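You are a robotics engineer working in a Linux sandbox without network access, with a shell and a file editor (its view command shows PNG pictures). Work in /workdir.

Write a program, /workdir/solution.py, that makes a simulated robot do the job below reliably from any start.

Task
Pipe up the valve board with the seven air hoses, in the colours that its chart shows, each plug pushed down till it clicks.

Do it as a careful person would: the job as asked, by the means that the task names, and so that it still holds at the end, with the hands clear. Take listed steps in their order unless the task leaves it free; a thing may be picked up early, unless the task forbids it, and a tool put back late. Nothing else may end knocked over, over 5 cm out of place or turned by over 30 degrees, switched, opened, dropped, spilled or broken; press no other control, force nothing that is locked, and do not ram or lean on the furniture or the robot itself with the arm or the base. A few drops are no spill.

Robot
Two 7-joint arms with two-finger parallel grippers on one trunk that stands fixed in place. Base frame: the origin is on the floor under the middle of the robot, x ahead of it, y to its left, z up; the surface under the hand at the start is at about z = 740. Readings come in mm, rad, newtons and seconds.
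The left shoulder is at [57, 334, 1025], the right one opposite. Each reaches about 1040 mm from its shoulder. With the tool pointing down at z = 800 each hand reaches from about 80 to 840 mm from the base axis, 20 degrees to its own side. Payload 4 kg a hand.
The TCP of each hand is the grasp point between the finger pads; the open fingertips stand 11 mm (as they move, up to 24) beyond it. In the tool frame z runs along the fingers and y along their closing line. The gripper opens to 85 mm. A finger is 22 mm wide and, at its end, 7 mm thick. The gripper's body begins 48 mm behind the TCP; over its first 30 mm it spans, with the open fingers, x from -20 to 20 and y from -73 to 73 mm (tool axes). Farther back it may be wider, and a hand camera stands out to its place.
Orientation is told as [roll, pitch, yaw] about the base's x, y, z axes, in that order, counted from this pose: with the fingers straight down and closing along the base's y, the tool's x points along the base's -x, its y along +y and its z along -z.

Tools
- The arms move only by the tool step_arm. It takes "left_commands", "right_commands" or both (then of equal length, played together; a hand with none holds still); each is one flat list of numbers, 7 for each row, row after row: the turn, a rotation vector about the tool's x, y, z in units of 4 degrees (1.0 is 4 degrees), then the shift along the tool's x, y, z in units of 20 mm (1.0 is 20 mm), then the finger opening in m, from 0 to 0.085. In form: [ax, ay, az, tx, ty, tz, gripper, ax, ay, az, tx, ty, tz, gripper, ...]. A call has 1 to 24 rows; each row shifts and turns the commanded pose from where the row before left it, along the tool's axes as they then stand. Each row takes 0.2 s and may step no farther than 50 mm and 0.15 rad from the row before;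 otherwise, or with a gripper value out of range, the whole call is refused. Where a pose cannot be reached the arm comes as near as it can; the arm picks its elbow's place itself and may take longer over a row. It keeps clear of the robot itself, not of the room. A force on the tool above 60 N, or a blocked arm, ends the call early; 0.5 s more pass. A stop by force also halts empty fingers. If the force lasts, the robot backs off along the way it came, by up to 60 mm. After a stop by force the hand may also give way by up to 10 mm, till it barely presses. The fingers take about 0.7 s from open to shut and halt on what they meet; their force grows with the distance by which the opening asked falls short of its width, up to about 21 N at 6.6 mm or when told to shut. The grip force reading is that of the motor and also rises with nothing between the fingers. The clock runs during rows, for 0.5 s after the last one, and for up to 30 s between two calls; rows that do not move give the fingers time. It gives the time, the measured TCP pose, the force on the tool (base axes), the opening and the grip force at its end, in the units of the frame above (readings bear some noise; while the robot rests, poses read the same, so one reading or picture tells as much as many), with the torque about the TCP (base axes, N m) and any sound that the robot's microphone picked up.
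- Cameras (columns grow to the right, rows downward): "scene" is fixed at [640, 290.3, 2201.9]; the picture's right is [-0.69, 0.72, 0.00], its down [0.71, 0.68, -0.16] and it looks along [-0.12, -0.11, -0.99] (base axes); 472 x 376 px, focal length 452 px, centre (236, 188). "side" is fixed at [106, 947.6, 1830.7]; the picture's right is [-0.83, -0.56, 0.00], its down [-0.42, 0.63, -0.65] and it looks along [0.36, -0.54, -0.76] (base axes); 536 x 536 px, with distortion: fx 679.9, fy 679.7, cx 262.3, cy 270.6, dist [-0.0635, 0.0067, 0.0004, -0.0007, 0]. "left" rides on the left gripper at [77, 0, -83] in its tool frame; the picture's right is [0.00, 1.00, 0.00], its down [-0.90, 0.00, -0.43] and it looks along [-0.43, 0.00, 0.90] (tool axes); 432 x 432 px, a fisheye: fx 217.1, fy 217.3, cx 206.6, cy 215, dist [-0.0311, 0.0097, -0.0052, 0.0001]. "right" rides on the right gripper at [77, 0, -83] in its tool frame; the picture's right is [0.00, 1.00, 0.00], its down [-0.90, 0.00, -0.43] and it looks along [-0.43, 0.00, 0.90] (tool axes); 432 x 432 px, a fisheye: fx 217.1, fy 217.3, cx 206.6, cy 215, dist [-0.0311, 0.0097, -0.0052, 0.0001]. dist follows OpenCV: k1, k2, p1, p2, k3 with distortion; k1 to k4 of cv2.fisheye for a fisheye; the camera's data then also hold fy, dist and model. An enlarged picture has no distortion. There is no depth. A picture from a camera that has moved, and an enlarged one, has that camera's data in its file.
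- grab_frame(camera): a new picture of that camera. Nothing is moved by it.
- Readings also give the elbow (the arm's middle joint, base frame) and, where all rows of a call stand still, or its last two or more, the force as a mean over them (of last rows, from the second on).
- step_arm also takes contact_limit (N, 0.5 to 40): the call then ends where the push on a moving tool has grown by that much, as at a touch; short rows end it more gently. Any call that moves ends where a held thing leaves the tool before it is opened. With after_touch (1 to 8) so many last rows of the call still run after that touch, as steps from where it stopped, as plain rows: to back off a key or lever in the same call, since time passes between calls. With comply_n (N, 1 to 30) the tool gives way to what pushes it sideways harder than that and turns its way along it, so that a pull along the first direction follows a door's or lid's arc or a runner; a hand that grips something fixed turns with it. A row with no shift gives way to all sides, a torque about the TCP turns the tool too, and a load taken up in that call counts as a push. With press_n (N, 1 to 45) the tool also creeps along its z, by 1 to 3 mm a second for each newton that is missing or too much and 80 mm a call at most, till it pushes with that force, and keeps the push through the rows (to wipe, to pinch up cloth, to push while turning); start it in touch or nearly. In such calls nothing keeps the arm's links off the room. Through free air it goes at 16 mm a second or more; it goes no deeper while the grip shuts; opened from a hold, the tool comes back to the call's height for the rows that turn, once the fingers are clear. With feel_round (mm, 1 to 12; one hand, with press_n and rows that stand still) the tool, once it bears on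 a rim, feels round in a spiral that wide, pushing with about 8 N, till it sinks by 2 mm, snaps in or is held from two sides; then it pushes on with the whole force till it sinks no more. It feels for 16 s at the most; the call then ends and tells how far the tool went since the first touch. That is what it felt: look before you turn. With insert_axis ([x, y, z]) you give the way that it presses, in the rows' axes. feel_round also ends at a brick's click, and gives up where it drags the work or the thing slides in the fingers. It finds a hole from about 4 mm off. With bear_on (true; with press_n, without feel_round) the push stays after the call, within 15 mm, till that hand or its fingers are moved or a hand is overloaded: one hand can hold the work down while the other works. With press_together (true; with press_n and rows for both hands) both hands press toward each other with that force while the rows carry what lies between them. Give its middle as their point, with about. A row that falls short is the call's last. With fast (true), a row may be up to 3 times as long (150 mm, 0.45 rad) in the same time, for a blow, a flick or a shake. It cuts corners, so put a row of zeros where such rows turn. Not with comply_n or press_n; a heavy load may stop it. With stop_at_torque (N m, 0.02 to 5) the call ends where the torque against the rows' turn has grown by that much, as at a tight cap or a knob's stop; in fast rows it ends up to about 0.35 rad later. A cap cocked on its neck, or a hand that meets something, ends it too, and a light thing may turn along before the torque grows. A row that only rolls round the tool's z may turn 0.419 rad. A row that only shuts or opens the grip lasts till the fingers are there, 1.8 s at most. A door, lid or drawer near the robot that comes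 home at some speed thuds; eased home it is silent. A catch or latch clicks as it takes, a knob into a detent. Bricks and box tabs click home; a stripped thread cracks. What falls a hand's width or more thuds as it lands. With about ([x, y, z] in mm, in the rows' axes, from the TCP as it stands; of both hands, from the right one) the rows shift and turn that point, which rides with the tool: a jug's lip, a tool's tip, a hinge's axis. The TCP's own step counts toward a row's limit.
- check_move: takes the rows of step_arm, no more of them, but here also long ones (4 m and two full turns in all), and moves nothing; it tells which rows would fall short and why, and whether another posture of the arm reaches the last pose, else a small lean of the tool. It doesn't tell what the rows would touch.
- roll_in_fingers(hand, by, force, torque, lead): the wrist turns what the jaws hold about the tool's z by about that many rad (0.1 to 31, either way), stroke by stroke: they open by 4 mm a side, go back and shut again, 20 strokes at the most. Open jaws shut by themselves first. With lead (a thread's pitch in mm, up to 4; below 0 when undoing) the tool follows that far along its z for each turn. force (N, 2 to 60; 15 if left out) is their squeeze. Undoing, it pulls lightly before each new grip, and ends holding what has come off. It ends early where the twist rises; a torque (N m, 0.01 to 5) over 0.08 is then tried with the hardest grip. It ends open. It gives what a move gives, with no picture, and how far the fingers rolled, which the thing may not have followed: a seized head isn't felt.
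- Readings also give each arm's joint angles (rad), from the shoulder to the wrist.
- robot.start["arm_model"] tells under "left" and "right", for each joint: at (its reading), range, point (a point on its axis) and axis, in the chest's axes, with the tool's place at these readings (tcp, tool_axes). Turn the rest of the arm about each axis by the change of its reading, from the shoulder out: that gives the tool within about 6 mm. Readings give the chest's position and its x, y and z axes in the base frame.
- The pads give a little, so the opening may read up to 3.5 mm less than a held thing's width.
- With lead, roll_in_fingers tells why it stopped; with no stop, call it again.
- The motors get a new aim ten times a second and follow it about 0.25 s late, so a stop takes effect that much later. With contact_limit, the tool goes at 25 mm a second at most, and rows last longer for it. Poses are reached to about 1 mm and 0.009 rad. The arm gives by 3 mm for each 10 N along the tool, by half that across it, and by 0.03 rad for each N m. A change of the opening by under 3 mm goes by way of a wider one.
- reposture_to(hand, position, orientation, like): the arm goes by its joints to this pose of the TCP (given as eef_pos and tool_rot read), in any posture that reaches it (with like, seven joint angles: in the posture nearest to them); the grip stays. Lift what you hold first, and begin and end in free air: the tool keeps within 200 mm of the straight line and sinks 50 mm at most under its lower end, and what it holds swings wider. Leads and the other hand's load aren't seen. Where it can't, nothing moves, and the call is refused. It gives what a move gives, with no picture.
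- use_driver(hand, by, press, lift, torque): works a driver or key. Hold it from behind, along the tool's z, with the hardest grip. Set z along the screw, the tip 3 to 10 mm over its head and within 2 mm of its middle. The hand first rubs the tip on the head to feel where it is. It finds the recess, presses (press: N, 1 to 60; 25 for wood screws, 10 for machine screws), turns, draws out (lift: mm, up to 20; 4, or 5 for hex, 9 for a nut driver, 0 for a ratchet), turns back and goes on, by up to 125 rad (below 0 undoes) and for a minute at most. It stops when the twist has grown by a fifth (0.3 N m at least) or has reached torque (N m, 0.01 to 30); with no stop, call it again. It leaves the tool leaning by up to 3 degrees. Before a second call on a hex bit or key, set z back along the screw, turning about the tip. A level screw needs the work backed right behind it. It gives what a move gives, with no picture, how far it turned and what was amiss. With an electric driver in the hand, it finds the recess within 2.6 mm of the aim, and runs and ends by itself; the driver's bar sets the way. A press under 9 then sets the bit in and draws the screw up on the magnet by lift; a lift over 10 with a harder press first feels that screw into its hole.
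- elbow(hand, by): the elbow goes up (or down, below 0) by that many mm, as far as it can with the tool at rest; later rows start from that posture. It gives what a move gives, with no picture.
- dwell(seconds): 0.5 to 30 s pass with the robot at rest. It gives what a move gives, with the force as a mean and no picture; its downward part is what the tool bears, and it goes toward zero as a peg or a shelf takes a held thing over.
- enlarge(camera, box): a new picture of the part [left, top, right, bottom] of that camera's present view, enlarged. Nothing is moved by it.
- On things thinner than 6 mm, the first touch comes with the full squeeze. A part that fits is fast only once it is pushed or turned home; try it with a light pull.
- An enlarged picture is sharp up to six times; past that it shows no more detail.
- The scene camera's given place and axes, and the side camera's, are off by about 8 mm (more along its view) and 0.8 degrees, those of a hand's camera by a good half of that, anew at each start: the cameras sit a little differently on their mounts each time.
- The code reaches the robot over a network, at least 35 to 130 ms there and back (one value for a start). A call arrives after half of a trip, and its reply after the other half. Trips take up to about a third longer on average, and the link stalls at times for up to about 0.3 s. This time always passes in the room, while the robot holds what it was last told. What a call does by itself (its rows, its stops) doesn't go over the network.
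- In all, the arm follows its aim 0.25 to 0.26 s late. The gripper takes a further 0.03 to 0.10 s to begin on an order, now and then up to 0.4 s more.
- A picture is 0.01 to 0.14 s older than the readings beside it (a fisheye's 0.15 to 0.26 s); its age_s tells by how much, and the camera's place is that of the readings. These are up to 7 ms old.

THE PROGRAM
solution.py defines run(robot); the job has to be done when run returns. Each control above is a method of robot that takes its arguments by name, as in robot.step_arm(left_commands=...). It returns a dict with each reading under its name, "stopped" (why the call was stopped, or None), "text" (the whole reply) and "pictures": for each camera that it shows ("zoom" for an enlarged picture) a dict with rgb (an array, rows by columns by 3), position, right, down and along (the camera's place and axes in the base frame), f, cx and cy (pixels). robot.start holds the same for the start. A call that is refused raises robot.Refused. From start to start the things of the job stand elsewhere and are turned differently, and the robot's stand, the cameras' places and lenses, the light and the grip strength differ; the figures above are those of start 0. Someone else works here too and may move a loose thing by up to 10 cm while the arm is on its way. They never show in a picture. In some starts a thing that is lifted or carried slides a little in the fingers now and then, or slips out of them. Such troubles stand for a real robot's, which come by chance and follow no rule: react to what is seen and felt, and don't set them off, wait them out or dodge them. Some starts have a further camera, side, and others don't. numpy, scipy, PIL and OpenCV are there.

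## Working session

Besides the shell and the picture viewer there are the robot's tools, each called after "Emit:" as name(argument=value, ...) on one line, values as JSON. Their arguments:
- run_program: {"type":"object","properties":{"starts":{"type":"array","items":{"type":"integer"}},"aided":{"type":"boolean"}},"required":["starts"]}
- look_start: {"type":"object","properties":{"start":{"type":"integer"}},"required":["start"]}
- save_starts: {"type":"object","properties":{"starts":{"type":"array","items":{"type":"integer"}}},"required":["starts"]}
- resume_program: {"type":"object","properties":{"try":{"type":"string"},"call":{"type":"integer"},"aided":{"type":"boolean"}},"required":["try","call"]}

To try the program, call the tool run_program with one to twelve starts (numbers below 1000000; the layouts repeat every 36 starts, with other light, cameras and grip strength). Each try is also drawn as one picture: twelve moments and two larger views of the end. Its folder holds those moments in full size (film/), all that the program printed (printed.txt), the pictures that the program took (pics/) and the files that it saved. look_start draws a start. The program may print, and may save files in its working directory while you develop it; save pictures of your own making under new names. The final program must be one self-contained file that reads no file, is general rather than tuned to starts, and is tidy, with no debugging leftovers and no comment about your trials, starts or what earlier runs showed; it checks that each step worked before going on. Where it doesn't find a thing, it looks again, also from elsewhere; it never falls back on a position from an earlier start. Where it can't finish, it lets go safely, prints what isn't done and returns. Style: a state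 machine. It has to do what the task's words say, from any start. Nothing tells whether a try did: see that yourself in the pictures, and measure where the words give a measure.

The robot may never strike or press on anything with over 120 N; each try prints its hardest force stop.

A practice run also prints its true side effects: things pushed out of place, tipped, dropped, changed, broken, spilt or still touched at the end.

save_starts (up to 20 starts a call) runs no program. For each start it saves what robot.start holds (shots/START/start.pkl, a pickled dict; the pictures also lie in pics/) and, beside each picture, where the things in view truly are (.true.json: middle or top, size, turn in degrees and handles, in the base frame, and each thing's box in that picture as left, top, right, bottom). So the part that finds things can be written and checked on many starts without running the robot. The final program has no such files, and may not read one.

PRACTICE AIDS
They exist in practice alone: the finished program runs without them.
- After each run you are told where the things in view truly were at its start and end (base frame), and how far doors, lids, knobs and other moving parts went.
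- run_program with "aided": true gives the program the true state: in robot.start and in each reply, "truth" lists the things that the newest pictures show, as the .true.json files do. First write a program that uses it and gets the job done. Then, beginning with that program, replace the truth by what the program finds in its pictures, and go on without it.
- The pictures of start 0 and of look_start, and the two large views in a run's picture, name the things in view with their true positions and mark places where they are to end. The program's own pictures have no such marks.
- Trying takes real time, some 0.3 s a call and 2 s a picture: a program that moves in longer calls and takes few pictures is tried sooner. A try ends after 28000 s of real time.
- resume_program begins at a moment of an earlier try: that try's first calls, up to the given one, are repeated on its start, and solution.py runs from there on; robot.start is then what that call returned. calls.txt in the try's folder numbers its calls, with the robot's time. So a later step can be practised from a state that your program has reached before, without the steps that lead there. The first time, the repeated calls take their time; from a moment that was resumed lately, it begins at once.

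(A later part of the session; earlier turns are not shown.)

```bash
cd /workdir; ls; wc -l src/*.py solution.py; cat build.sh; cat dev/n.sh; cat dev/hooks.py
```

```text
__pycache__
build.sh
dev
old
pics
runs
shots
solution.py
src
start0
v
   171 src/a_geometry.py
    78 src/b_board.py
    79 src/c_held.py
   238 src/c_plugs.py
    93 src/c_runs.py
   268 src/d_arms.py
   217 src/e_plan.py
   482 src/f_job.py
  1694 solution.py
  3320 total
#!/bin/bash
# build.sh [run_dir call]  -> development build, optionally resuming the job state saved at that call
cd /workdir; cat src/[a-y]_*.py dev/hooks.py > solution.py
if [ -n "$1" ]; then python3 - "$1" "$2" <<'P'
import sys,pickle,base64,numpy as np
d='/workdir/runs/'+sys.argv[1]; S=[s for s in pickle.load(open(d+'/states.pkl','rb')) if s[0]==int(sys.argv[2])][0]
st=pickle.load(open(d+'/log.pkl','rb'))[0][2]; st={k:v for k,v in st.items() if k!='truth'}
st['pictures']={k:{**v,'rgb':np.zeros((432,432,0),np.uint8)} for k,v in st['pictures'].items() if k in('left','right','scene')}
t=open('solution.py').read().replace('#RESUME','RESUME=%r'%base64.b64encode(pickle.dumps((S[1],S[2],st)))); open('solution.py','w').write(t); print('resume at',S[1])
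P
fi
[ -n "$3" ] && cat dev/$3.py >> solution.py
python3 -m py_compile solution.py && wc -l solution.py
#!/bin/bash
# n.sh run [pattern]: compact notes
grep -v " state \|survey\|calibration\| down \|first look\|over port\|heard: snap$\|   force" /workdir/runs/$1/notes.txt | grep -E "${2:-.}" | sed -E 's/ +/ /g; s/^ ?([0-9]+) [0-9.]+ [0-9]+/\1/' | cut -c1-${W:-150}


import pickle as _pk, time as _tm, traceback as _tb
np.set_printoptions(linewidth=200,suppress=True,precision=1)
class Logged:
    def __init__(s,robot):
        s._r=robot; s.start=robot.start; s.Refused=robot.Refused; s.log=[('start',{},robot.start)]; s.t0=_tm.time(); s.f=open('notes.txt','w'); s.clock=0; s.truth=None; s.npic=0
    def __getattr__(s,name):
        def f(**k):
            r=getattr(s._r,name)(**k); s.log.append((name,k,r)); s.clock=r.get('clock',s.clock); s.truth=r.get('truth',s.truth)
            for l in r['text'].split('\n'):
                if 'heard' in l or 'out of reach' in l or 'first touch' in l: s.write('   >>',l[:260])
            if r['stopped'] and 'as much as was asked' not in r['stopped']: s.write('   STOP',r['stopped'][:200])
            for h in HANDS:
                if h+'_wrist_force' in r and length(r[h+'_wrist_force'])>6: s.write('   force',h,r[h+'_wrist_force'])
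            return r
        return f
    def write(s,*w): print('%3d %5.1f %4.0f'%(len(s.log)-1,s.clock,_tm.time()-s.t0),*w,file=s.f,flush=True)
    def save(s): _pk.dump(s.log,open('log.pkl','wb'))
Plug.__repr__=lambda p:'<%s %s az%.0f dip%.0f sl%.0f s%.2f%s>'%(p.colour,p.nose,azimuth(p.axis),p.dip,p.slant,p.score,'') if length(p.nose)<100 else '<%s %s az%.0f dip%.0f s%.2f%s>'%(p.colour,p.nose,azimuth(p.axis),p.dip,p.score,'')
def _note(self,*w):
    R=self.robot; extra=[]
    if w[0]=='peek':
        p=SCENE or R._r.start['pictures'].get('scene')
        if p:
            d=(self.board.to_base([-70,0,820])-p['position'])@np.column_stack([p[k] for k in('right','down','along')]); u,v=(np.array([p['cx'],p['cy']])+p['f']*d[:2]/d[2]).astype(int).tolist()
            R.enlarge(camera='scene',box=[u-80,v-80,u+80,v+80])
        return
    if w[0] in('in hand','second look','taker sees') and R.truth:
        p=w[-1]; h=w[1] if w[0]=='in hand' else None
        if h: p=p.from_tool(self.arms.measured(h))
        T=[t for t in R.truth if t['name']==p.colour+' hose plug']
        if T:
            t=min(T,key=lambda t:length(t['centre']-p.at(-11.5))); d=t['centre']-p.at(-11.5)
            if h: d=d@tool_axes(self.arms.measured(h)[3:])
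            if length(d)<40: extra=['| T-e',d,'tilt %d/%d'%(t['tilt'],round(90-p.dip))]
    R.write(*[round(x,2) if isinstance(x,float) else x for x in w],*extra)
    if w[0]=='state': R.states.append((len(R.log)-1,w[1],_pk.dumps(_enc(self))))
Job.note=_note
Arms.note=lambda s,*w:s.robot.write(*w)
def _enc(o):
    if isinstance(o,(Job,Arms,Planner,Board,Plug)):
        return {'__c':type(o).__name__,'d':{k:_enc(v) for k,v in o.__dict__.items() if k not in('robot','mate','reading','linkage') and not callable(v) and not (isinstance(o,Planner) and k in('arms','board'))}}
    if isinstance(o,dict): return {k:_enc(v) for k,v in o.items()}
    if isinstance(o,(list,tuple)): return type(o)(_enc(v) for v in o)
    return o
def _dec(o):
    if isinstance(o,dict) and '__c' in o:
        x=object.__new__(globals()[o['__c']]); x.mate=None; x.curl=0; x.__dict__.update({k:_dec(v) for k,v in o['d'].items()}); return x
    if isinstance(o,dict): return {k:_dec(v) for k,v in o.items()}
    if isinstance(o,(list,tuple)): return type(o)(_dec(v) for v in o)
    return o
RESUME=SCENE=None
#RESUME
def run(robot):
    robot=Logged(robot); robot.states=[]
    try:
        if RESUME:
            import base64
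            name,blob,start=_pk.loads(base64.b64decode(RESUME)); globals()['SCENE']=start['pictures'].get('scene'); real=robot.start; robot.start=start; job=Job(robot)
            old=_dec(_pk.loads(blob)); job.arms.__dict__.update(old.arms.__dict__); old.arms=job.arms
            job.planner=Planner(job.arms,old.board); job.planner.__dict__.update(old.planner.__dict__); old.planner=job.planner; job.planner.seated=old.seated
            job.__dict__.update(old.__dict__); job.arms.reading=real if 'left_eef_pos' in real else robot.dwell(seconds=0.5)
            job.locate_board=getattr(job,name); job.run()
        else: Job(robot).run()
    except SystemExit: pass
    except Exception: robot.write(_tb.format_exc()); print('CRASH',_tb.format_exc()[-300:])
    finally: robot.save(); _pk.dump(robot.states,open('states.pkl','wb'))
```

```bash
cd /workdir; cat src/f_job.py
```

```text
TRAVEL_Z = 965.0


class Job:
    """The state machine: each state is a method that returns the next one."""

    def __init__(self, robot):
        self.robot = robot
        self.arms = Arms(robot)
        self.board = self.planner = None
        self.seated = set()
        self.ports = self.valve_hand = self.yaws = self.escort = None
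        self.held = {}  # for each hand that holds a plug: where the plug is in its tool frame
        self.first_seen = {}  # and where its camera saw it right after the taking
        self.fit = []  # the hands whose grasp is fit for pushing in, in the order of their taking
        self.spoilt = set()  # the hands whose plug has slipped
        self.hand = self.plug = self.grasp = self.roll = self.seen_from = self.taking_yaw = self.standing_pose = None
        self.way_out = {}  # for a hand that has come to take a standing plug: its way back
        self.shunned, self.missed = {}, []
        self.troubles = 0

    def run(self):
        state = self.locate_board
        while state:
            self.note("state", state.__name__)
            try:
                state = state()
            except Trouble as trouble:
                self.note("TROUBLE", trouble)
                state = self.recover

    def note(self, *words):
        pass

    # Helpers

    def rest_pose(self, hand):
        q = pose(self.board.to_base([-130, SIDE[hand] * 390, TRAVEL_Z + 10]), -5, SIDE[hand] * 90)
        return self.arms.drawn_in(hand, q)

    def follow(self, speed=230.0, then=(), **ways):
        """Follows waypoints through free air, with the elbows set for them and for poses that come after."""
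        self.arms.prepare({hand: [*way, *then] for hand, way in ways.items()})
        self.arms.go(speed, **ways)

    def carry(self, speed, then=(), **ways):
        """Follows waypoints as far as the arms reach, and checks that no plug was lost on the way."""
        self.follow(speed, then, **{hand: [self.arms.drawn_in(hand, q) for q in way] for hand, way in ways.items()})
        self.check_holding()

    def travel(self, height=TRAVEL_Z, speed=230.0, then=(), **targets):
        self.follow(speed, then, **{hand: self.arms.route(hand, q, height) for hand, q in targets.items()})

    def rest(self, *hands):
        away = {hand: self.rest_pose(hand) for hand in hands if length(self.arms.aim[hand] - self.rest_pose(hand)) > 5}
        if away:
            self.travel(**away)

    def waiting(self):
        """The lines of the chart that are not begun."""
        return [line for line in CHART if line[0] not in self.seated]

    def anchor(self):
        """The valve port that holds one end of a hose whose other end is still loose, or None."""
        return next((self.board.port(a) for a, b, _, _ in CHART if a in self.seated and b not in self.seated), None)

    def survey(self, hand):
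        """Looks over the table at one hand's side: notes the loose hoses there, and which lie on which."""
        arms, side = self.arms, SIDE[hand]
        view = arms.look(hand)
        self.planner.note_chart(view, side)

        def hidden(grid):
            x, y, _ = np.moveaxis(self.board.to_board(grid), 2, 0)
            behind = x > np.where(np.abs(y) < 200, 50, self.planner.chart_edge[side])
            return self.board.covers(grid) | behind | (x < TABLE_FRONT) | (np.abs(y) > 590) | ~view.past_fingers(grid)

        middle = self.board.to_base([-130, side * 340, 0])[:2]
        hoses = find_hoses(view, [plug for colour in COLOURS for plug in find_plugs(view, colour, middle - 250, middle + 250, hidden)])
        for a, b in itertools.combinations(hoses, 2):
            for i, j in crossings(a, b)[:4] if a.colour != b.colour else ():
                near = arms.look(hand, a.line[i], 36)
                under = unbroken(near, a, i) < unbroken(near, b, j)
                a.weave.append((i, under, b))
                b.weave.append((j, not under, a))
        self.note("survey", hand, self.planner.chart_edge, [(h.colour, len(h.plugs), "".join("OU"[int(u)] for _, u, _ in sorted(h.weave, key=lambda c: c[0]))) for h in hoses])
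        return view, hoses

    def clutter(self, view, plug, grasp):
        """The share of the table under the fingers of a grasp that other plugs and hoses cover."""
        along, across = np.meshgrid(np.arange(-12, 12.1, 1.5), np.r_[-19:-9:1.5, 10:20:1.5])
        level = unit(plug.axis * [1, 1, 0])
        spots = plug.nose - np.sign(grasp.slant) * grasp.nose[0] * level + along[..., None] * level + across[..., None] * np.cross(UP, level)
        tints = [view.sample(likeness(view.rgb, colour), view.project(spots)) for colour in COLOURS]
        return float(np.mean((np.max(tints, axis=0) > 0.25) & ~self.board.covers(spots)))

    def has_plug(self, hand):
        return 11 < self.arms.opening(hand) < 15

    def check_holding(self):
        for hand in self.held:
            if hand not in self.spoilt and not self.has_plug(hand):
                raise Trouble("the %s hand has no plug in its fingers" % hand)

    def holder(self):
        """Of two hands on the hose, the one that keeps its plug while the other takes a new grasp."""
        return min(self.held, key=lambda hand: (hand in self.spoilt, hand not in self.fit, hand == self.valve_hand))

    def close_on(self, hand, plug):
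        self.arms.set_grip(hand, 0)
        self.held[hand] = plug.to_tool(self.arms.measured(hand)).centred()
        self.check_holding()

    def open(self, hand, opening):
        self.arms.set_grip(hand, opening)
        self.held.pop(hand, None)
        self.spoilt.discard(hand)
        self.fit = [other for other in self.fit if other != hand]

    def nose(self, hand):
        return self.held[hand].from_tool(self.arms.measured(hand)).nose

    def upright(self, hand, nose):
        return upright_pose(self.held[hand], nose, self.yaws[hand])

    def has_slid(self, hand):
        """Looks whether a plug has moved in the fingers since its taking, and notes where it is now."""
        before = self.first_seen[hand]
        now = fit_carried(self.arms.look(hand, self.arms.point(hand, before.middle)), before)
        slid = length(now.at(TIP_LENGTH) - before.at(TIP_LENGTH)) > 2.2 or now.score < before.score - 0.12
        if slid:
            self.held[hand] = now.centred()
        self.note("in hand", hand, "SLID" if slid else "", round(now.score - before.score, 2), self.held[hand])
        return slid

    # States

    def locate_board(self):
        arms = self.arms
        self.board, match = find_board([View(self.robot.start["pictures"][hand], arms.measured(hand)[:3]) for hand in HANDS])
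        self.planner = Planner(arms, self.board)
        self.planner.seated = self.seated
        arms.wall_y = self.board.origin[1] + WALL_Y
        for hand in HANDS:
            arms.raise_elbow(hand, np.r_[arms.aim[hand][:5], SIDE[hand] * 60])
        self.rest(*HANDS)
        return self.calibrate

    def calibrate(self):
        arms, boards = self.arms, []
        for hand in HANDS:
            side, sightings = SIDE[hand], []
            for place, pitch, yaw in (((-170, 50, 930), 0, 170), ((-100, 0, 880), 50, 90), ((-40, 30, 920), -20, 40)):
                q = arms.drawn_in(hand, pose(self.board.to_base(np.multiply(place, (1, side, 1))), pitch, side * yaw))
                q[5] += arms.bearing(hand, q) if pitch < 0 else 0
                self.travel(height=920, **{hand: arms.drawn_in(hand, q)})
                view = arms.look(hand)
                holes = {port: find_hole(view, self.board.port(port), 15) for port in PORTS}
                sightings += [(view, port, pixel) for port, pixel in holes.items() if pixel is not None]
            board, arms.mount[hand], error = fit_board_and_mount(sightings, self.board)
            self.note("calibration", hand, len(sightings), board.origin, board.yaw, arms.mount[hand][0], error)
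            boards.append(np.r_[board.origin[:2], board.yaw, board.origin[2]])
            self.rest(hand)
        self.board = self.planner.board = Board(*np.mean(boards, axis=0))
        return self.decide

    def plan_valve(self):
        hand, port = self.valve_hand, self.ports[self.valve_hand]
        yaw = self.planner.best_insertion(hand, port, SIDE[hand] * 270, self.shunned.get(port, ()))
        self.escort, other_yaw = self.planner.best_escort(hand, port, yaw)
        self.yaws = {hand: yaw, OTHER[hand]: other_yaw}
        self.note("line", port, hand, round(yaw), round(other_yaw), self.escort)

    def decide(self):
        """Chooses the next step from what the hands hold and what is plugged in."""
        if self.anchor() is not None:
            return self.bring_to_cylinder if self.fit else self.finish
        if not self.held:
            return self.find_plug if self.waiting() else self.finish
        if self.spoilt == set(self.held):
            return self.lay_down
        if len(self.held) == 1:
            return self.hang
        return self.bring_to_valve if self.fit == [OTHER[self.valve_hand], self.valve_hand] else self.let_hang

    def find_plug(self):
        """Chooses the next line and a plug for it: inner ports first, and of crossed hoses the one that comes out best."""
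        waiting, options = self.waiting(), []
        self.rest(*HANDS)
        for hand in HANDS:
            self.arms.raise_elbow(hand, self.arms.aim[hand])
        for hand in (waiting[0][3], OTHER[waiting[0][3]]):
            view, hoses = self.survey(hand)
            for hose, (rank, line) in itertools.product(hoses, enumerate(waiting)):
                for plug in hose.plugs if hose.colour == line[2] else ():
                    cost, roll = self.planner.best_grasp(hand, plug, BY_BODY)
                    cost += 300 * self.clutter(view, plug, BY_BODY) + 50 * max(0.7 - plug.score, 0)
                    cost += 150 * (len(hose.plugs) < 2) + sum(100 for place in self.missed if length(place - plug.middle) < 15)
                    cost += 50 * hose.extra_tangle(plug) - 40 * bool(hose.weave) + 100 * (hand != line[3])
                    cost += 30 * rank + sum(300 for inner in waiting[:rank] if inner[3] == line[3])
                    options.append((cost, line, hand, plug, roll, view, [other.line for other in hoses if other is not hose]))
            best = min(options, key=lambda option: option[0], default=[np.inf])
            if best[0] < 120:
                break
        if best[0] == np.inf:
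            raise Trouble("no plug is found to take")
        _, (valve, other, _, self.valve_hand), self.hand, self.plug, self.roll, view, self.planner.loose = best
        self.ports, self.grasp, self.seen_from = {self.valve_hand: valve, OTHER[self.valve_hand]: other}, BY_BODY, view.position
        self.note("way", round(best[0]), self.plug, self.hand, self.roll)
        self.plan_valve()
        return self.pick

    def pick(self):
        arms, hand, plug = self.arms, self.hand, self.plug
        planned = self.planner.grasp_pose(hand, plug, self.grasp, self.roll)

        def grasp_pose():
            q = self.planner.grasp_pose(hand, plug, self.grasp, self.roll)
            return np.r_[q[:5], q[5] + 360 * np.round((planned[5] - q[5]) / 360)]

        self.missed.append(plug.middle)
        aside = unit(np.cross(UP, plug.axis))
        aside *= np.sign(aside @ (arms.shoulder[hand] - plug.nose))
        arms.grip[hand] = 21.0 if self.grasp.slant > 0 else 18.0
        self.travel(height=920, then=[planned], **{hand: arms.drawn_in(hand, shifted(planned, 85 * UP + 65 * aside))})
        views = [arms.look(hand, plug.middle, 60)]
        sight = (self.seen_from - plug.middle) / (self.seen_from - plug.middle)[2]
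        guesses = [plug.dipped(dip).shifted(sight * rise) for rise, dip in ((0, 0), (4, 15), (10, 0), (14, 20), (25, 30))]
        plug = best_fit(views, guesses, spread=(20, 20, 5), lean=0.1).grounded(self.board, views[-1].position)
        self.note("first look", plug)
        if plug.score < 0.5:
            raise Trouble("the plug is not where it lay")
        arms.go(**{hand: [shifted(grasp_pose(), 60 * UP), shifted(grasp_pose(), 30 * UP)]})
        views.append(arms.look(hand, plug.middle))
        plug = best_fit(views, [plug, plug.dipped(0).grounded(self.board, views[0].position)])
        plug = plug.grounded(self.board, views[-1].position)
        self.note("second look", plug)
        if plug.score < 0.4:
            raise Trouble("the two looks at the plug disagree")
        arms.go(100, **{hand: shifted(grasp_pose(), 14 * UP)})
        arms.settle(hand, shifted(grasp_pose(), 14 * UP))
        arms.move(options={"contact_limit": 6}, **{hand: grasp_pose()})
        self.note("down", grasp_pose(), arms.measured(hand) - grasp_pose(), arms.force(hand), bool(arms.reading["stopped"]))
        self.close_on(hand, plug)
        arms.go(120, **{hand: arms.drawn_in(hand, shifted(arms.aim[hand], 50 * UP))})
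        self.check_holding()
        self.missed.pop()
        return self.decide

    def plan_hang(self, holder):
        """Chooses where a hand is to stand the free plug on the table, and the other hand's yaw for taking it."""
        self.standing_pose, self.taking_yaw = self.planner.best_hang(holder, self.held[holder], self.yaws,
                                                                     self.arms.aim[holder][:3], self.missed)
        self.note("hang", holder, self.standing_pose, self.taking_yaw)

    def hang(self):
        """Lifts the held plug till the other one hangs free, and brings that over its place on the table."""
        arms, (holder,) = self.arms, self.held
        self.plan_hang(holder)
        start, fresh = arms.aim[holder], holder not in self.fit
        top = shifted(self.standing_pose, (SHEDDING_LIFT if fresh else 120) * UP)
        share = np.linspace(0, 1, 9)[1:, None]
        way = start + np.minimum(1.3 * share, 1) * (top - start)
        way[:, :2] = start[:2] + fresh * 50 * heading(start[5])[:2] * np.sin(np.pi * share)
        way[:, 2:3] = start[2] + share * (top - start)[2]
        taker, place = OTHER[holder], dangling(self.held[holder], self.standing_pose)
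        if self.board.to_board(place.nose)[1] * SIDE[holder] > 0:
            self.rest(taker)
        else:
            ready = viewing_pose(taking_pose(place, self.taking_yaw))
            self.travel(**{taker: arms.drawn_in(taker, shifted(ready, 60 * UP - 70 * heading(ready[5])))})
        self.carry(140, **{holder: way})
        self.carry(140, **{holder: [top, shifted(self.standing_pose, CLEAR_LIFT * UP)]})
        return self.take

    def let_hang(self):
        """One hand goes up with its plug, and the other brings its end under it and lets go."""
        arms, holder = self.arms, self.holder()
        giver = OTHER[holder]
        self.plan_hang(holder)
        raised = shifted(self.standing_pose, CLEAR_LIFT * UP)
        below = dangling(self.held[holder], raised)
        end = pose(below.nose + 60 * UP - 60 * heading(self.taking_yaw), -30, self.taking_yaw, BY_BODY.nose)
        if giver in self.fit:
            end = upright_pose(SLANTED, below.nose + 25 * UP - 20 * heading(self.taking_yaw), self.taking_yaw)
        share = np.linspace(0, 1, 9)[1:, None]
        ways = {hand: arms.aim[hand] + share * (q - arms.aim[hand]) for hand, q in ((holder, raised), (giver, end))}
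        if arms.aim[giver][2] > arms.aim[holder][2] + 100:
            ways[giver][:, :3] += 190 * np.sin(np.pi * share) * unit(0.6 * heading(raised[5]) + [0, SIDE[giver], 0])
            ways[giver][:, 4] = np.clip(ways[giver][:, 4], -30, 30)
        self.carry(160, **ways)
        self.open(giver, 45)
        arms.go(120, **{giver: arms.drawn_in(giver, drawn_back(arms.aim[giver], 45))})
        return self.take

    def take(self):
        """The free plug is stood on its tip; the free hand looks at it from two sides and takes it in the slanted grasp."""
        arms, (holder,), yaw = self.arms, self.held, self.taking_yaw
        taker, expected = OTHER[holder], dangling(self.held[holder], self.standing_pose).shifted(SLACK * UP)
        self.missed.append(expected.nose)
        looks = [viewing_pose(taking_pose(expected, yaw + way)) for way in (-25, 25, 0)]
        aside = min(looks[:2], key=lambda q: self.planner.strain(taker, q) + self.planner.meeting(taker, q, self.standing_pose))
        looks = [arms.drawn_in(taker, q) for q in (aside, looks[2])]
        self.carry(30, **{holder: [self.standing_pose]})
        self.carry(6, **{holder: [shifted(self.standing_pose, (SLACK + 8) * UP), self.standing_pose]})
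        way = [looks[0]]
        if length((arms.aim[taker] - looks[0])[:2]) > 200:
            above = np.r_[(looks[0][:3] - 15 * heading(looks[0][5]))[:2], TRAVEL_Z, looks[0][3:]]
            way = [np.r_[0.6 * arms.aim[taker][:2] + 0.4 * above[:2], above[2:]], above] + way
        arms.grip[taker], self.way_out[taker] = 60.0, [looks[1], *way[-2::-1]]
        self.carry(230, then=[looks[1], taking_pose(expected, yaw)], **{taker: way})
        views = [arms.look(taker, expected.middle, 90)]
        self.note("expected", expected)
        for count in range(1, 7):
            self.carry(230, **{taker: [looks[count % 2]]})
            views = [views[-1], arms.look(taker, expected.middle, 90)]
            plug = find_hanging(views, expected)
            self.note("taker sees", plug)
            stands, off = plug.score > 0.55 and plug.nose[2] < STANDING_Z + 5, (plug.nose - expected.nose) * [1, 1, 0]
            if stands and (count > 3 or plug.dip > 80 and length(off) < 45):
                self.hand, self.plug = taker, plug
                return self.grip_standing
            if stands or count % 2 == 0:
                shift = 0.7 * off + UP * np.clip((85 - plug.dip) / 0.7, 0, 8) if stands else -5 * UP
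                self.carry(15, **{holder: [shifted(arms.aim[holder], shift)]})
                expected = expected.shifted(shift * [1, 1, 0])
                looks = [arms.drawn_in(taker, shifted(q, shift * [1, 1, 0])) for q in looks]
                views = [arms.look(taker, expected.middle, 90)]
        raise Trouble("no plug is seen to stand under the hose")

    def grip_standing(self):
        """Shuts the fingers on the standing plug, and once more where it then does not sit well in them."""
        arms, hand, plug = self.arms, self.hand, self.plug
        height = plug.at(TIP_LENGTH)[2] - TABLE_Z
        if abs(height) < 2.5:
            plug = plug.shifted(-height * UP)
        arms.grip[hand] = 28.0
        for attempt in range(3):
            q = taking_pose(plug, self.taking_yaw)
            askew = angle_between(plug.to_tool(q).axis, SLANTED.axis)
            if askew > 12 or self.planner.room(q) < -3 or self.planner.strain(hand, q) == np.inf:
                raise Trouble("the plug does not stand well for taking")
            if attempt == 0:
                arms.go(150, **{hand: shifted(drawn_back(q, 45), -10 * heading(q[5]))})
            arms.go(60, **{hand: q})
            arms.settle(hand, q)
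            self.close_on(hand, plug)
            seen = fit_taken(arms.look(hand, plug.middle), plug, arms.measured(hand))
            self.held[hand], self.first_seen[hand] = seen.centred(), seen
            self.note("in hand", hand, "taken", seen)
            if seen.score > 0.62 and length(self.held[hand].middle - SLANTED.middle) < 3.5 and abs(seen.slant - SLANTED.slant) < 9:
                self.fit.append(hand)
                self.missed.pop()
                self.way_out.clear()
                self.carry(50, **{hand: [shifted(arms.aim[hand], 30 * UP)]})
                return self.decide
            if seen.score > 0.62:
                plug = self.held[hand].from_tool(arms.measured(hand))
            self.open(hand, 28)
        raise Trouble("the plug does not come to sit well in the fingers")

    def escorted(self, nose):
        """The poses that bring the valve plug to a point while the other hand holds the hose up and away."""
        return {hand: self.upright(hand, nose + (hand != self.valve_hand) * self.escort) for hand in HANDS}

    def bring_to_valve(self):
        self.hand = self.valve_hand
        port = self.board.port(self.ports[self.hand])
        stops = [self.escorted(np.r_[place[:2], CROSSING_Z]) for place in (self.nose(self.hand), port)]
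        self.carry(160, **{hand: [stop[hand] for stop in stops] for hand in HANDS})
        self.carry(100, **{hand: [q] for hand, q in self.escorted(port + 20 * UP).items()})
        self.fit = [hand for hand in self.fit if not self.has_slid(hand)]
        if len(self.fit) < 2:
            raise Trouble("a plug has slid in the fingers")
        return self.insert

    def bring_to_cylinder(self):
        (hand,) = self.fit
        self.hand, name = hand, self.ports[OTHER[self.valve_hand]]
        port = self.board.port(name)
        self.yaws[hand] = self.planner.best_insertion(hand, name, azimuth(self.anchor() - port), self.shunned.get(name, ()))
        self.note("cylinder", name, round(self.yaws[hand]), round(azimuth(self.anchor() - port)))
        self.carry(140, then=[self.upright(hand, port)], **{hand: [self.upright(hand, port + 150 * UP)]})
        self.carry(80, **{hand: [self.upright(hand, port + 20 * UP)]})
        self.has_slid(hand)
        return self.insert

    def insert(self):
        """Sets the plug's tip into its port, by feel where it meets the rim, and pushes it down till it clicks."""
        arms, hand = self.arms, self.hand
        name = self.ports[self.valve_hand if self.anchor() is None else OTHER[self.valve_hand]]
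        port = self.board.port(name)
        for attempt in range(3):
            if attempt:
                side = port + 18 * heading(self.yaws[hand] + (180, 90)[attempt - 1])
                arms.go(40, **{hand: shifted(arms.aim[hand], (port + 25 * UP - self.nose(hand)) * UP)})
                self.has_slid(hand)
                arms.go(40, **{hand: [self.upright(hand, place + height * UP)
                                      for place, height in ((side, 25), (side, 14), (1.5 * port - 0.5 * side, 14), (port, 15))]})
            arms.settle(hand, self.upright(hand, port + 16 * UP), within=0.5)
            arms.move(options={"contact_limit": 3}, **{hand: self.upright(hand, port + 4 * UP)})
            self.note("entered", name, self.nose(hand) - port, arms.force(hand), bool(arms.reading["stopped"]))
            if self.nose(hand)[2] > port[2] + 8:
                arms.feel_down(hand, 6, 6)
                self.note("felt", name, self.nose(hand) - port)
            self.check_holding()
            off = self.nose(hand) - port
            if "snap" not in arms.heard and off[2] < 8.5 and length(off[:2]) < 6:
                inward = unit((arms.shoulder[hand] - port) * [1, 1, 0])
                arms.move(options={"contact_limit": 24}, **{hand: shifted(arms.measured(hand), 4 * inward - (off[2] + 15) * UP)})
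                self.note("pushed", name, self.nose(hand) - port, arms.heard, arms.force(hand))
            if "snap" in arms.heard:
                self.seated.add(name)
                self.troubles, self.missed = 0, []
                return self.release
        self.shunned.setdefault(name, []).append(self.yaws[hand])
        raise Trouble("the plug did not click into " + name)

    def release(self):
        arms, hand = self.arms, self.hand
        arms.go(**{hand: arms.measured(hand)})
        self.note("peek")
        self.open(hand, 24)
        back = shifted(drawn_back(arms.aim[hand], 70), -15 * heading(arms.aim[hand][5]))
        way = [drawn_back(arms.aim[hand], 35), back, np.r_[back[:2], TRAVEL_Z, back[3:]]]
        arms.go(50, options={"contact_limit": 4}, **{hand: [arms.drawn_in(hand, q) for q in way]})
        self.rest(hand)
        self.note("peek")
        return self.decide

    def lay_down(self):
        """Lays the hose on the bare table and lets go of it."""
        arms = self.arms
        if len(self.held) == 2:
            self.open(min(HANDS, key=arms.opening), 45)
        (hand,) = self.held
        if arms.opening(hand) > 0.7:
            start = arms.aim[hand]
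            side = np.sign(self.board.to_board(start[:3])[1]) if abs(self.board.to_board(start[:3])[1]) > 200 else SIDE[hand]
            far, near = (arms.unwound(hand, pose(self.board.to_base([x, side * y, z]), -20, SIDE[hand] * (90 if side == SIDE[hand] else 0)))
                         for x, y, z in ((-60, 300, 1150), (-200, 280, 785)))
            self.carry(140, **{hand: [np.r_[start[:2], 1150, start[3:]], far, near]})
        self.open(hand, 45)
        self.carry(120, **{hand: [drawn_back(arms.aim[hand], 45)]})
        return self.decide

    def recover(self):
        """Takes stock of the hands after a step that did not work, and brings them up into free air."""
        arms = self.arms
        self.troubles += 1
        if self.troubles > 10:
            return self.finish
        self.spoilt |= {hand for hand in self.held if not self.has_plug(hand)}
        self.fit = [hand for hand in self.fit if hand not in self.spoilt]
        for hand in list(self.held):
            if hand in self.way_out or not 0.7 < arms.opening(hand) < 15:
                self.open(hand, 30)
        if "other arm" in arms.reading["text"]:
            arms.part()
        for hand in set(HANDS) - set(self.held):
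            if arms.aim[hand][2] < 900:
                way = [drawn_back(arms.aim[hand], 50), *self.way_out.pop(hand, [drawn_back(arms.aim[hand], 70)])]
                self.follow(100, **{hand: [arms.drawn_in(hand, q) for q in way]})
        self.way_out.clear()
        low = [hand for hand in self.held if self.board.covers(arms.aim[hand][:3]) and arms.aim[hand][2] < 950]
        if low:
            rise = (990 - min(arms.aim[hand][2] for hand in low)) * UP
            self.carry(100, **{hand: [shifted(arms.aim[hand], rise)] for hand in self.held})
        if self.held and self.anchor() is None:
            self.plan_valve()
        return self.decide

    def finish(self):
        missing = [port for line in CHART for port in line[:2] if port not in self.seated]
        print("Not plugged in: " + ", ".join(missing) if missing else "All seven hoses are plugged in.")
        return None


def run(robot):
    Job(robot).run()
```

Emit:
run_program(starts=[2,13,15,28,1,18,7,26], aided=true)

```text
start 2: the program ran to its end; ended at 1350 s after 686 calls; force stops 0; side effects: none; picture: runs/029_start2/film.png
truly, at the start (base frame, mm): red air hose middle [480.0, 415.0, 744.0]; red hose plug middle [425.0, 314.0, 746.0], turned 160.0 degrees; red hose plug middle [466.0, 305.0, 746.0], turned 161.0 degrees; blue air hose middle [532.0, 409.0, 744.0]; blue hose plug middle [514.0, 298.0, 746.0], turned -4.0 degrees; blue hose plug middle [551.0, 298.0, 746.0], turned -2.0 degrees; blue air hose middle [602.0, -318.0, 743.0]; blue hose plug middle [585.0, -205.0, 746.0], turned 178.0 degrees; blue hose plug middle [625.0, -207.0, 746.0], turned -2.0 degrees; blue air hose middle [777.0, 453.0, 743.0]; blue hose plug middle [713.0, 359.0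, 746.0], turned 155.0 degrees; blue hose plug middle [750.0, 343.0, 746.0], turned -24.0 degrees; white air hose middle [476.0, -300.0, 743.0]; white hose plug middle [461.0, -187.0, 746.0], turned 177.0 degrees; white hose plug middle [501.0, -189.0, 746.0], turned 177.0 degrees; white air hose middle [619.0, 425.0, 743.0]
truly, at the end (base frame, mm): red air hose middle [638.0, 174.0, 857.0]; red hose plug middle [579.0, 214.0, 808.0], turned 123.0 degrees; red hose plug middle [704.0, 215.0, 800.0], turned -163.0 degrees; blue air hose middle [701.0, 139.0, 839.0]; blue hose plug middle [704.0, 60.0, 800.0], turned 75.0 degrees; blue hose plug middle [605.0, 140.0, 810.0], turned 66.0 degrees; blue air hose middle [641.0, -6.0, 843.0]; blue hose plug middle [604.0, -60.0, 810.0], turned 62.0 degrees; blue hose plug middle [704.0, -40.0, 800.0], turned -7.0 degrees; blue air hose middle [704.0, 63.0, 847.0]; blue hose plug middle [704.0, 160.0, 800.0], turned 72.0 degrees; blue hose plug middle [605.0, 40.0, 810.0], turned 104.0 degrees; white air hose middle [635.0, 112.0, 853.0]; white hose plug middle [519.0, 140.0, 810.0], turned 94.0 degrees; white hose plug middle [704.0, 20.0, 800.0], turned -28.0 degrees; white air hose middle [633.0, 68.0, 825.0]
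All seven hoses are plugged in.

start 13: the program ran to its end; ended at 1187 s after 648 calls; force stops 0; side effects: none; picture: runs/029_start13/film.png
truly, at the start (base frame, mm): red air hose middle [461.0, 444.0, 743.0]; red hose plug middle [420.0, 338.0, 746.0], turned 169.0 degrees; red hose plug middle [460.0, 330.0, 746.0], turned -10.0 degrees; blue air hose middle [527.0, 450.0, 743.0]; blue hose plug middle [500.0, 340.0, 746.0], turned 176.0 degrees; blue hose plug middle [540.0, 337.0, 746.0], turned -3.0 degrees; blue air hose middle [441.0, -293.0, 744.0]; blue hose plug middle [476.0, -185.0, 746.0], turned 150.0 degrees; blue hose plug middle [518.0, -206.0, 746.0], turned 149.0 degrees; blue air hose middle [650.0, 424.0, 744.0]; blue hose plug middle [667.0, 315.0, 746.0], turned 18.0 degrees; blue hose plug middle [703.0, 320.0, 746.0], turned 20.0 degrees; white air hose middle [418.0, -316.0, 744.0]; white hose plug middle [387.0, -200.0, 746.0], turned -168.0 degrees; white hose plug middle [420.0, -210.0, 747.0], turned -155.0 degrees; white air hose middle [595.0, 420.0, 743.0]
truly, at the end (base frame, mm): red air hose middle [586.0, 173.0, 844.0]; red hose plug middle [530.0, 215.0, 808.0], turned 115.0 degrees; red hose plug middle [654.0, 215.0, 800.0], turned -166.0 degrees; blue air hose middle [647.0, 70.0, 858.0]; blue hose plug middle [555.0, 40.0, 810.0], turned 111.0 degrees; blue hose plug middle [654.0, 160.0, 800.0], turned -165.0 degrees; blue air hose middle [610.0, 1.0, 865.0]; blue hose plug middle [554.0, -60.0, 810.0], turned 115.0 degrees; blue hose plug middle [654.0, -40.0, 800.0], turned -16.0 degrees; blue air hose middle [583.0, 68.0, 828.0]; blue hose plug middle [555.0, 140.0, 810.0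], turned 80.0 degrees; blue hose plug middle [654.0, 60.0, 800.0], turned -164.0 degrees; white air hose middle [585.0, 113.0, 840.0]; white hose plug middle [470.0, 140.0, 810.0], turned 93.0 degrees; white hose plug middle [654.0, 20.0, 800.0], turned -32.0 degrees; white air hose middle [600.0, 28.0, 851.0]
All seven hoses are plugged in.

start 15: the program ran to its end; ended at 1382 s after 796 calls; force stops 0; side effects: none; picture: runs/029_start15/film.png
truly, at the start (base frame, mm): red air hose middle [514.0, 395.0, 745.0]; red hose plug middle [452.0, 300.0, 747.0], turned 169.0 degrees; red hose plug middle [495.0, 281.0, 747.0], turned 172.0 degrees; blue air hose middle [512.0, 375.0, 744.0]; blue hose plug middle [536.0, 250.0, 746.0], turned -164.0 degrees; blue hose plug middle [577.0, 296.0, 746.0], turned -160.0 degrees; blue air hose middle [565.0, -332.0, 743.0]; blue hose plug middle [573.0, -218.0, 746.0], turned 165.0 degrees; blue hose plug middle [612.0, -228.0, 746.0], turned -14.0 degrees; blue air hose middle [700.0, 358.0, 743.0]; blue hose plug middle [705.0, 245.0, 746.0], turned -168.0 degrees; blue hose plug middle [744.0, 254.0, 746.0], turned 13.0 degrees; white air hose middle [453.0, -330.0, 743.0]; white hose plug middle [430.0, -218.0, 746.0], turned -179.0 degrees; white hose plug middle [470.0, -218.0, 746.0], turned -179.0 degrees; white air hose middle [618.0, 396.0, 743.0]
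truly, at the end (base frame, mm): red air hose middle [655.0, 125.0, 843.0]; red hose plug middle [579.0, 165.0, 808.0], turned 91.0 degrees; red hose plug middle [704.0, 166.0, 800.0], turned -162.0 degrees; blue air hose middle [701.0, 24.0, 868.0]; blue hose plug middle [604.0, -10.0, 810.0], turned -64.0 degrees; blue hose plug middle [704.0, 111.0, 800.0], turned -106.0 degrees; blue air hose middle [666.0, -35.0, 858.0]; blue hose plug middle [704.0, -89.0, 800.0], turned 88.0 degrees; blue hose plug middle [604.0, -109.0, 810.0], turned 115.0 degrees; blue air hose middle [696.0, 86.0, 826.0]; blue hose plug middle [704.0, 10.0, 800.0], turned 83.0 degrees; blue hose plug middle [605.0, 90.0, 810.0], turned 58.0 degrees; white air hose middle [645.0, -79.0, 861.0]; white hose plug middle [559.0, -110.0, 810.0], turned 81.0 degrees; white hose plug middle [704.0, -130.0, 800.0], turned -25.0 degrees; white air hose middle [645.0, -24.0, 847.0]
All seven hoses are plugged in.

start 28: the program did not end by itself; ended at 652 s after 378 calls; force stops 0; side effects: the physics blew up; ah blue3 is still touched; pressed on blank with the arm or base; picture: runs/029_start28/film.png
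truly, at the start (base frame, mm): red air hose middle [443.0, 372.0, 743.0]; red hose plug middle [389.0, 272.0, 746.0], turned 14.0 degrees; red hose plug middle [427.0, 260.0, 746.0], turned -18.0 degrees; blue air hose middle [536.0, 394.0, 746.0]; blue hose plug middle [476.0, 293.0, 747.0], turned 165.0 degrees; blue hose plug middle [528.0, 283.0, 746.0], turned 169.0 degrees; blue air hose middle [476.0, -326.0, 743.0]; blue hose plug middle [463.0, -213.0, 746.0], turned 176.0 degrees; blue hose plug middle [503.0, -215.0, 746.0], turned -3.0 degrees; blue air hose middle [641.0, 387.0, 743.0]; blue hose plug middle [659.0, 275.0, 746.0], turned -161.0 degrees; blue hose plug middle [697.0, 288.0, 746.0], turned 20.0 degrees; white air hose middle [386.0, -335.0, 743.0]; white hose plug middle [366.0, -223.0, 746.0], turned -180.0 degrees; white hose plug middle [406.0, -223.0, 746.0], turned 180.0 degrees; white air hose middle [542.0, 357.0, 743.0]

start 1: the program ran to its end; ended at 619 s after 329 calls; force stops 0; side effects: ah white2 a is still touched; picture: runs/029_start1/film.png
truly, at the start (base frame, mm): red air hose middle [514.0, 475.0, 743.0]; red hose plug middle [520.0, 362.0, 746.0], turned -168.0 degrees; red hose plug middle [559.0, 371.0, 746.0], turned 14.0 degrees; blue air hose middle [630.0, 452.0, 743.0]; blue hose plug middle [605.0, 341.0, 746.0], turned 177.0 degrees; blue hose plug middle [645.0, 340.0, 746.0], turned -2.0 degrees; blue air hose middle [575.0, -256.0, 743.0]; blue hose plug middle [567.0, -142.0, 746.0], turned 173.0 degrees; blue hose plug middle [607.0, -147.0, 746.0], turned -6.0 degrees; blue air hose middle [765.0, 468.0, 744.0]; blue hose plug middle [772.0, 360.0, 746.0], turned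 15.0 degrees; blue hose plug middle [805.0, 358.0, 746.0], turned 12.0 degrees; white air hose middle [511.0, -273.0, 743.0]; white hose plug middle [493.0, -161.0, 746.0], turned 179.0 degrees; white hose plug middle [533.0, -161.0, 746.0], turned 178.0 degrees; white air hose middle [714.0, 506.0, 744.0]
truly, at the end (base frame, mm): red air hose middle [514.0, 475.0, 743.0]; red hose plug middle [520.0, 362.0, 746.0], turned 16.0 degrees; red hose plug middle [560.0, 371.0, 746.0], turned 17.0 degrees; blue air hose middle [630.0, 452.0, 743.0]; blue hose plug middle [605.0, 342.0, 746.0], turned -4.0 degrees; blue hose plug middle [645.0, 340.0, 746.0], turned -2.0 degrees; blue air hose middle [576.0, -256.0, 743.0]; blue hose plug middle [568.0, -142.0, 747.0], turned 175.0 degrees; blue hose plug middle [607.0, -147.0, 747.0], turned -6.0 degrees; blue air hose middle [735.0, 165.0, 896.0]; blue hose plug middle [754.0, 110.0, 800.0], turned 80.0 degrees; blue hose plug middle [654.0, 191.0, 810.0], turned 46.0 degrees; white air hose middle [531.0, 299.0, 959.0]; white hose plug middle [506.0, 295.0, 1057.0], turned 76.0 degrees; white hose plug middle [546.0, 301.0, 764.0], turned 29.0 degrees; white air hose middle [775.0, 457.0, 743.0]
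Not plugged in: 2B, RAM BACK, 1B, SLIDE BACK, 1A, SLIDE OUT, 3A, CLAMP OUT, P, AIR, 3B, CLAMP BACK

start 18: the program ran to its end; ended at 713 s after 429 calls; force stops 0; side effects: ah white2 b is still touched; picture: runs/029_start18/film.png
truly, at the start (base frame, mm): red air hose middle [417.0, 416.0, 743.0]; red hose plug middle [451.0, 308.0, 746.0], turned -152.0 degrees; red hose plug middle [486.0, 326.0, 746.0], turned -153.0 degrees; blue air hose middle [586.0, 425.0, 746.0]; blue hose plug middle [536.0, 328.0, 747.0], turned -45.0 degrees; blue hose plug middle [567.0, 316.0, 746.0], turned -8.0 degrees; blue air hose middle [652.0, -281.0, 743.0]; blue hose plug middle [579.0, -192.0, 746.0], turned -151.0 degrees; blue hose plug middle [614.0, -173.0, 746.0], turned 30.0 degrees; blue air hose middle [708.0, 432.0, 743.0]; blue hose plug middle [695.0, 319.0, 746.0], turned -177.0 degrees; blue hose plug middle [735.0, 321.0, 746.0], turned 4.0 degrees; white air hose middle [536.0, -279.0, 743.0]; white hose plug middle [489.0, -176.0, 746.0], turned -166.0 degrees; white hose plug middle [528.0, -166.0, 746.0], turned -166.0 degrees; white air hose middle [645.0, 423.0, 743.0]
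truly, at the end (base frame, mm): red air hose middle [417.0, 416.0, 743.0]; red hose plug middle [451.0, 308.0, 746.0], turned -152.0 degrees; red hose plug middle [486.0, 326.0, 746.0], turned -152.0 degrees; blue air hose middle [688.0, 118.0, 897.0]; blue hose plug middle [604.0, 140.0, 810.0], turned -103.0 degrees; blue hose plug middle [703.0, 60.0, 800.0], turned -113.0 degrees; blue air hose middle [650.0, -282.0, 743.0]; blue hose plug middle [565.0, -202.0, 747.0], turned -148.0 degrees; blue hose plug middle [614.0, -173.0, 746.0], turned 29.0 degrees; blue air hose middle [708.0, 432.0, 743.0]; blue hose plug middle [695.0, 319.0, 746.0], turned -177.0 degrees; blue hose plug middle [735.0, 321.0, 746.0], turned 4.0 degrees; white air hose middle [500.0, -259.0, 938.0]; white hose plug middle [489.0, -258.0, 762.0], turned 59.0 degrees; white hose plug middle [492.0, -292.0, 1041.0], turned -41.0 degrees; white air hose middle [645.0, 423.0, 743.0]
Not plugged in: 2B, RAM BACK, 1B, SLIDE BACK, 1A, SLIDE OUT, 3A, CLAMP OUT, P, AIR, 3B, CLAMP BACK

start 7: the program ran to its end; ended at 637 s after 371 calls; force stops 0; side effects: ah blue1 a is still touched; picture: runs/029_start7/film.png
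truly, at the start (base frame, mm): red air hose middle [308.0, 390.0, 743.0]; red hose plug middle [333.0, 280.0, 746.0], turned -157.0 degrees; red hose plug middle [370.0, 295.0, 746.0], turned -157.0 degrees; blue air hose middle [505.0, 421.0, 745.0]; blue hose plug middle [450.0, 323.0, 746.0], turned -23.0 degrees; blue hose plug middle [479.0, 311.0, 746.0], turned -20.0 degrees; blue air hose middle [533.0, -282.0, 743.0]; blue hose plug middle [483.0, -180.0, 746.0], turned -164.0 degrees; blue hose plug middle [521.0, -169.0, 746.0], turned 16.0 degrees; blue air hose middle [623.0, 460.0, 743.0]; blue hose plug middle [605.0, 348.0, 746.0], turned -180.0 degrees; blue hose plug middle [645.0, 349.0, 746.0], turned 1.0 degrees; white air hose middle [348.0, -307.0, 743.0]; white hose plug middle [344.0, -193.0, 746.0], turned 171.0 degrees; white hose plug middle [384.0, -199.0, 746.0], turned 171.0 degrees; white air hose middle [526.0, 451.0, 745.0]
truly, at the end (base frame, mm): red air hose middle [308.0, 390.0, 743.0]; red hose plug middle [333.0, 280.0, 746.0], turned -157.0 degrees; red hose plug middle [370.0, 295.0, 747.0], turned -158.0 degrees; blue air hose middle [424.0, 374.0, 948.0]; blue hose plug middle [400.0, 407.0, 1051.0], turned 131.0 degrees; blue hose plug middle [404.0, 373.0, 766.0], turned -123.0 degrees; blue air hose middle [533.0, -282.0, 743.0]; blue hose plug middle [483.0, -180.0, 746.0], turned -164.0 degrees; blue hose plug middle [521.0, -169.0, 746.0], turned 16.0 degrees; blue air hose middle [623.0, 460.0, 743.0]; blue hose plug middle [605.0, 348.0, 746.0], turned -180.0 degrees; blue hose plug middle [645.0, 349.0, 746.0], turned 1.0 degrees; white air hose middle [348.0, -307.0, 743.0]; white hose plug middle [344.0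, -193.0, 746.0], turned 171.0 degrees; white hose plug middle [384.0, -199.0, 746.0], turned 171.0 degrees; white air hose middle [404.0, 337.0, 748.0]
Not plugged in: 2A, RAM OUT, 2B, RAM BACK, 1B, SLIDE BACK, 1A, SLIDE OUT, 3A, CLAMP OUT, P, AIR, 3B, CLAMP BACK

start 26: the program ran to its end; ended at 1639 s after 867 calls; force stops 0; side effects: ah white6 a is still touched; ah white6 b is still touched; ah white6 is still touched; picture: runs/029_start26/film.png
truly, at the start (base frame, mm): red air hose middle [519.0, 430.0, 745.0]; red hose plug middle [459.0, 330.0, 746.0], turned 147.0 degrees; red hose plug middle [488.0, 334.0, 748.0], turned -50.0 degrees; blue air hose middle [549.0, 449.0, 744.0]; blue hose plug middle [536.0, 343.0, 746.0], turned 6.0 degrees; blue hose plug middle [570.0, 332.0, 746.0], turned 2.0 degrees; blue air hose middle [644.0, -278.0, 743.0]; blue hose plug middle [595.0, -175.0, 746.0], turned -165.0 degrees; blue hose plug middle [633.0, -164.0, 746.0], turned 16.0 degrees; blue air hose middle [724.0, 441.0, 743.0]; blue hose plug middle [700.0, 330.0, 746.0], turned 177.0 degrees; blue hose plug middle [740.0, 328.0, 746.0], turned -2.0 degrees; white air hose middle [491.0, -327.0, 743.0]; white hose plug middle [475.0, -214.0, 746.0], turned 178.0 degrees; white hose plug middle [515.0, -216.0, 746.0], turned 178.0 degrees; white air hose middle [633.0, 465.0, 743.0]
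truly, at the end (base frame, mm): red air hose middle [660.0, 213.0, 903.0]; red hose plug middle [580.0, 215.0, 808.0], turned -50.0 degrees; red hose plug middle [704.0, 215.0, 800.0], turned -91.0 degrees; blue air hose middle [630.0, 72.0, 823.0]; blue hose plug middle [605.0, 140.0, 810.0], turned 94.0 degrees; blue hose plug middle [704.0, 60.0, 800.0], turned -148.0 degrees; blue air hose middle [669.0, -7.0, 895.0]; blue hose plug middle [704.0, -40.0, 800.0], turned 111.0 degrees; blue hose plug middle [605.0, -60.0, 810.0], turned 83.0 degrees; blue air hose middle [703.0, 61.0, 841.0]; blue hose plug middle [704.0, 160.0, 800.0], turned 59.0 degrees; blue hose plug middle [605.0, 40.0, 810.0], turned 112.0 degrees; white air hose middle [637.0, 125.0, 846.0]; white hose plug middle [704.0, 20.0, 800.0], turned 135.0 degrees; white hose plug middle [520.0, 140.0, 810.0], turned 93.0 degrees; white air hose middle [639.0, 46.0, 838.0]
Not plugged in: 3B, CLAMP BACK
```

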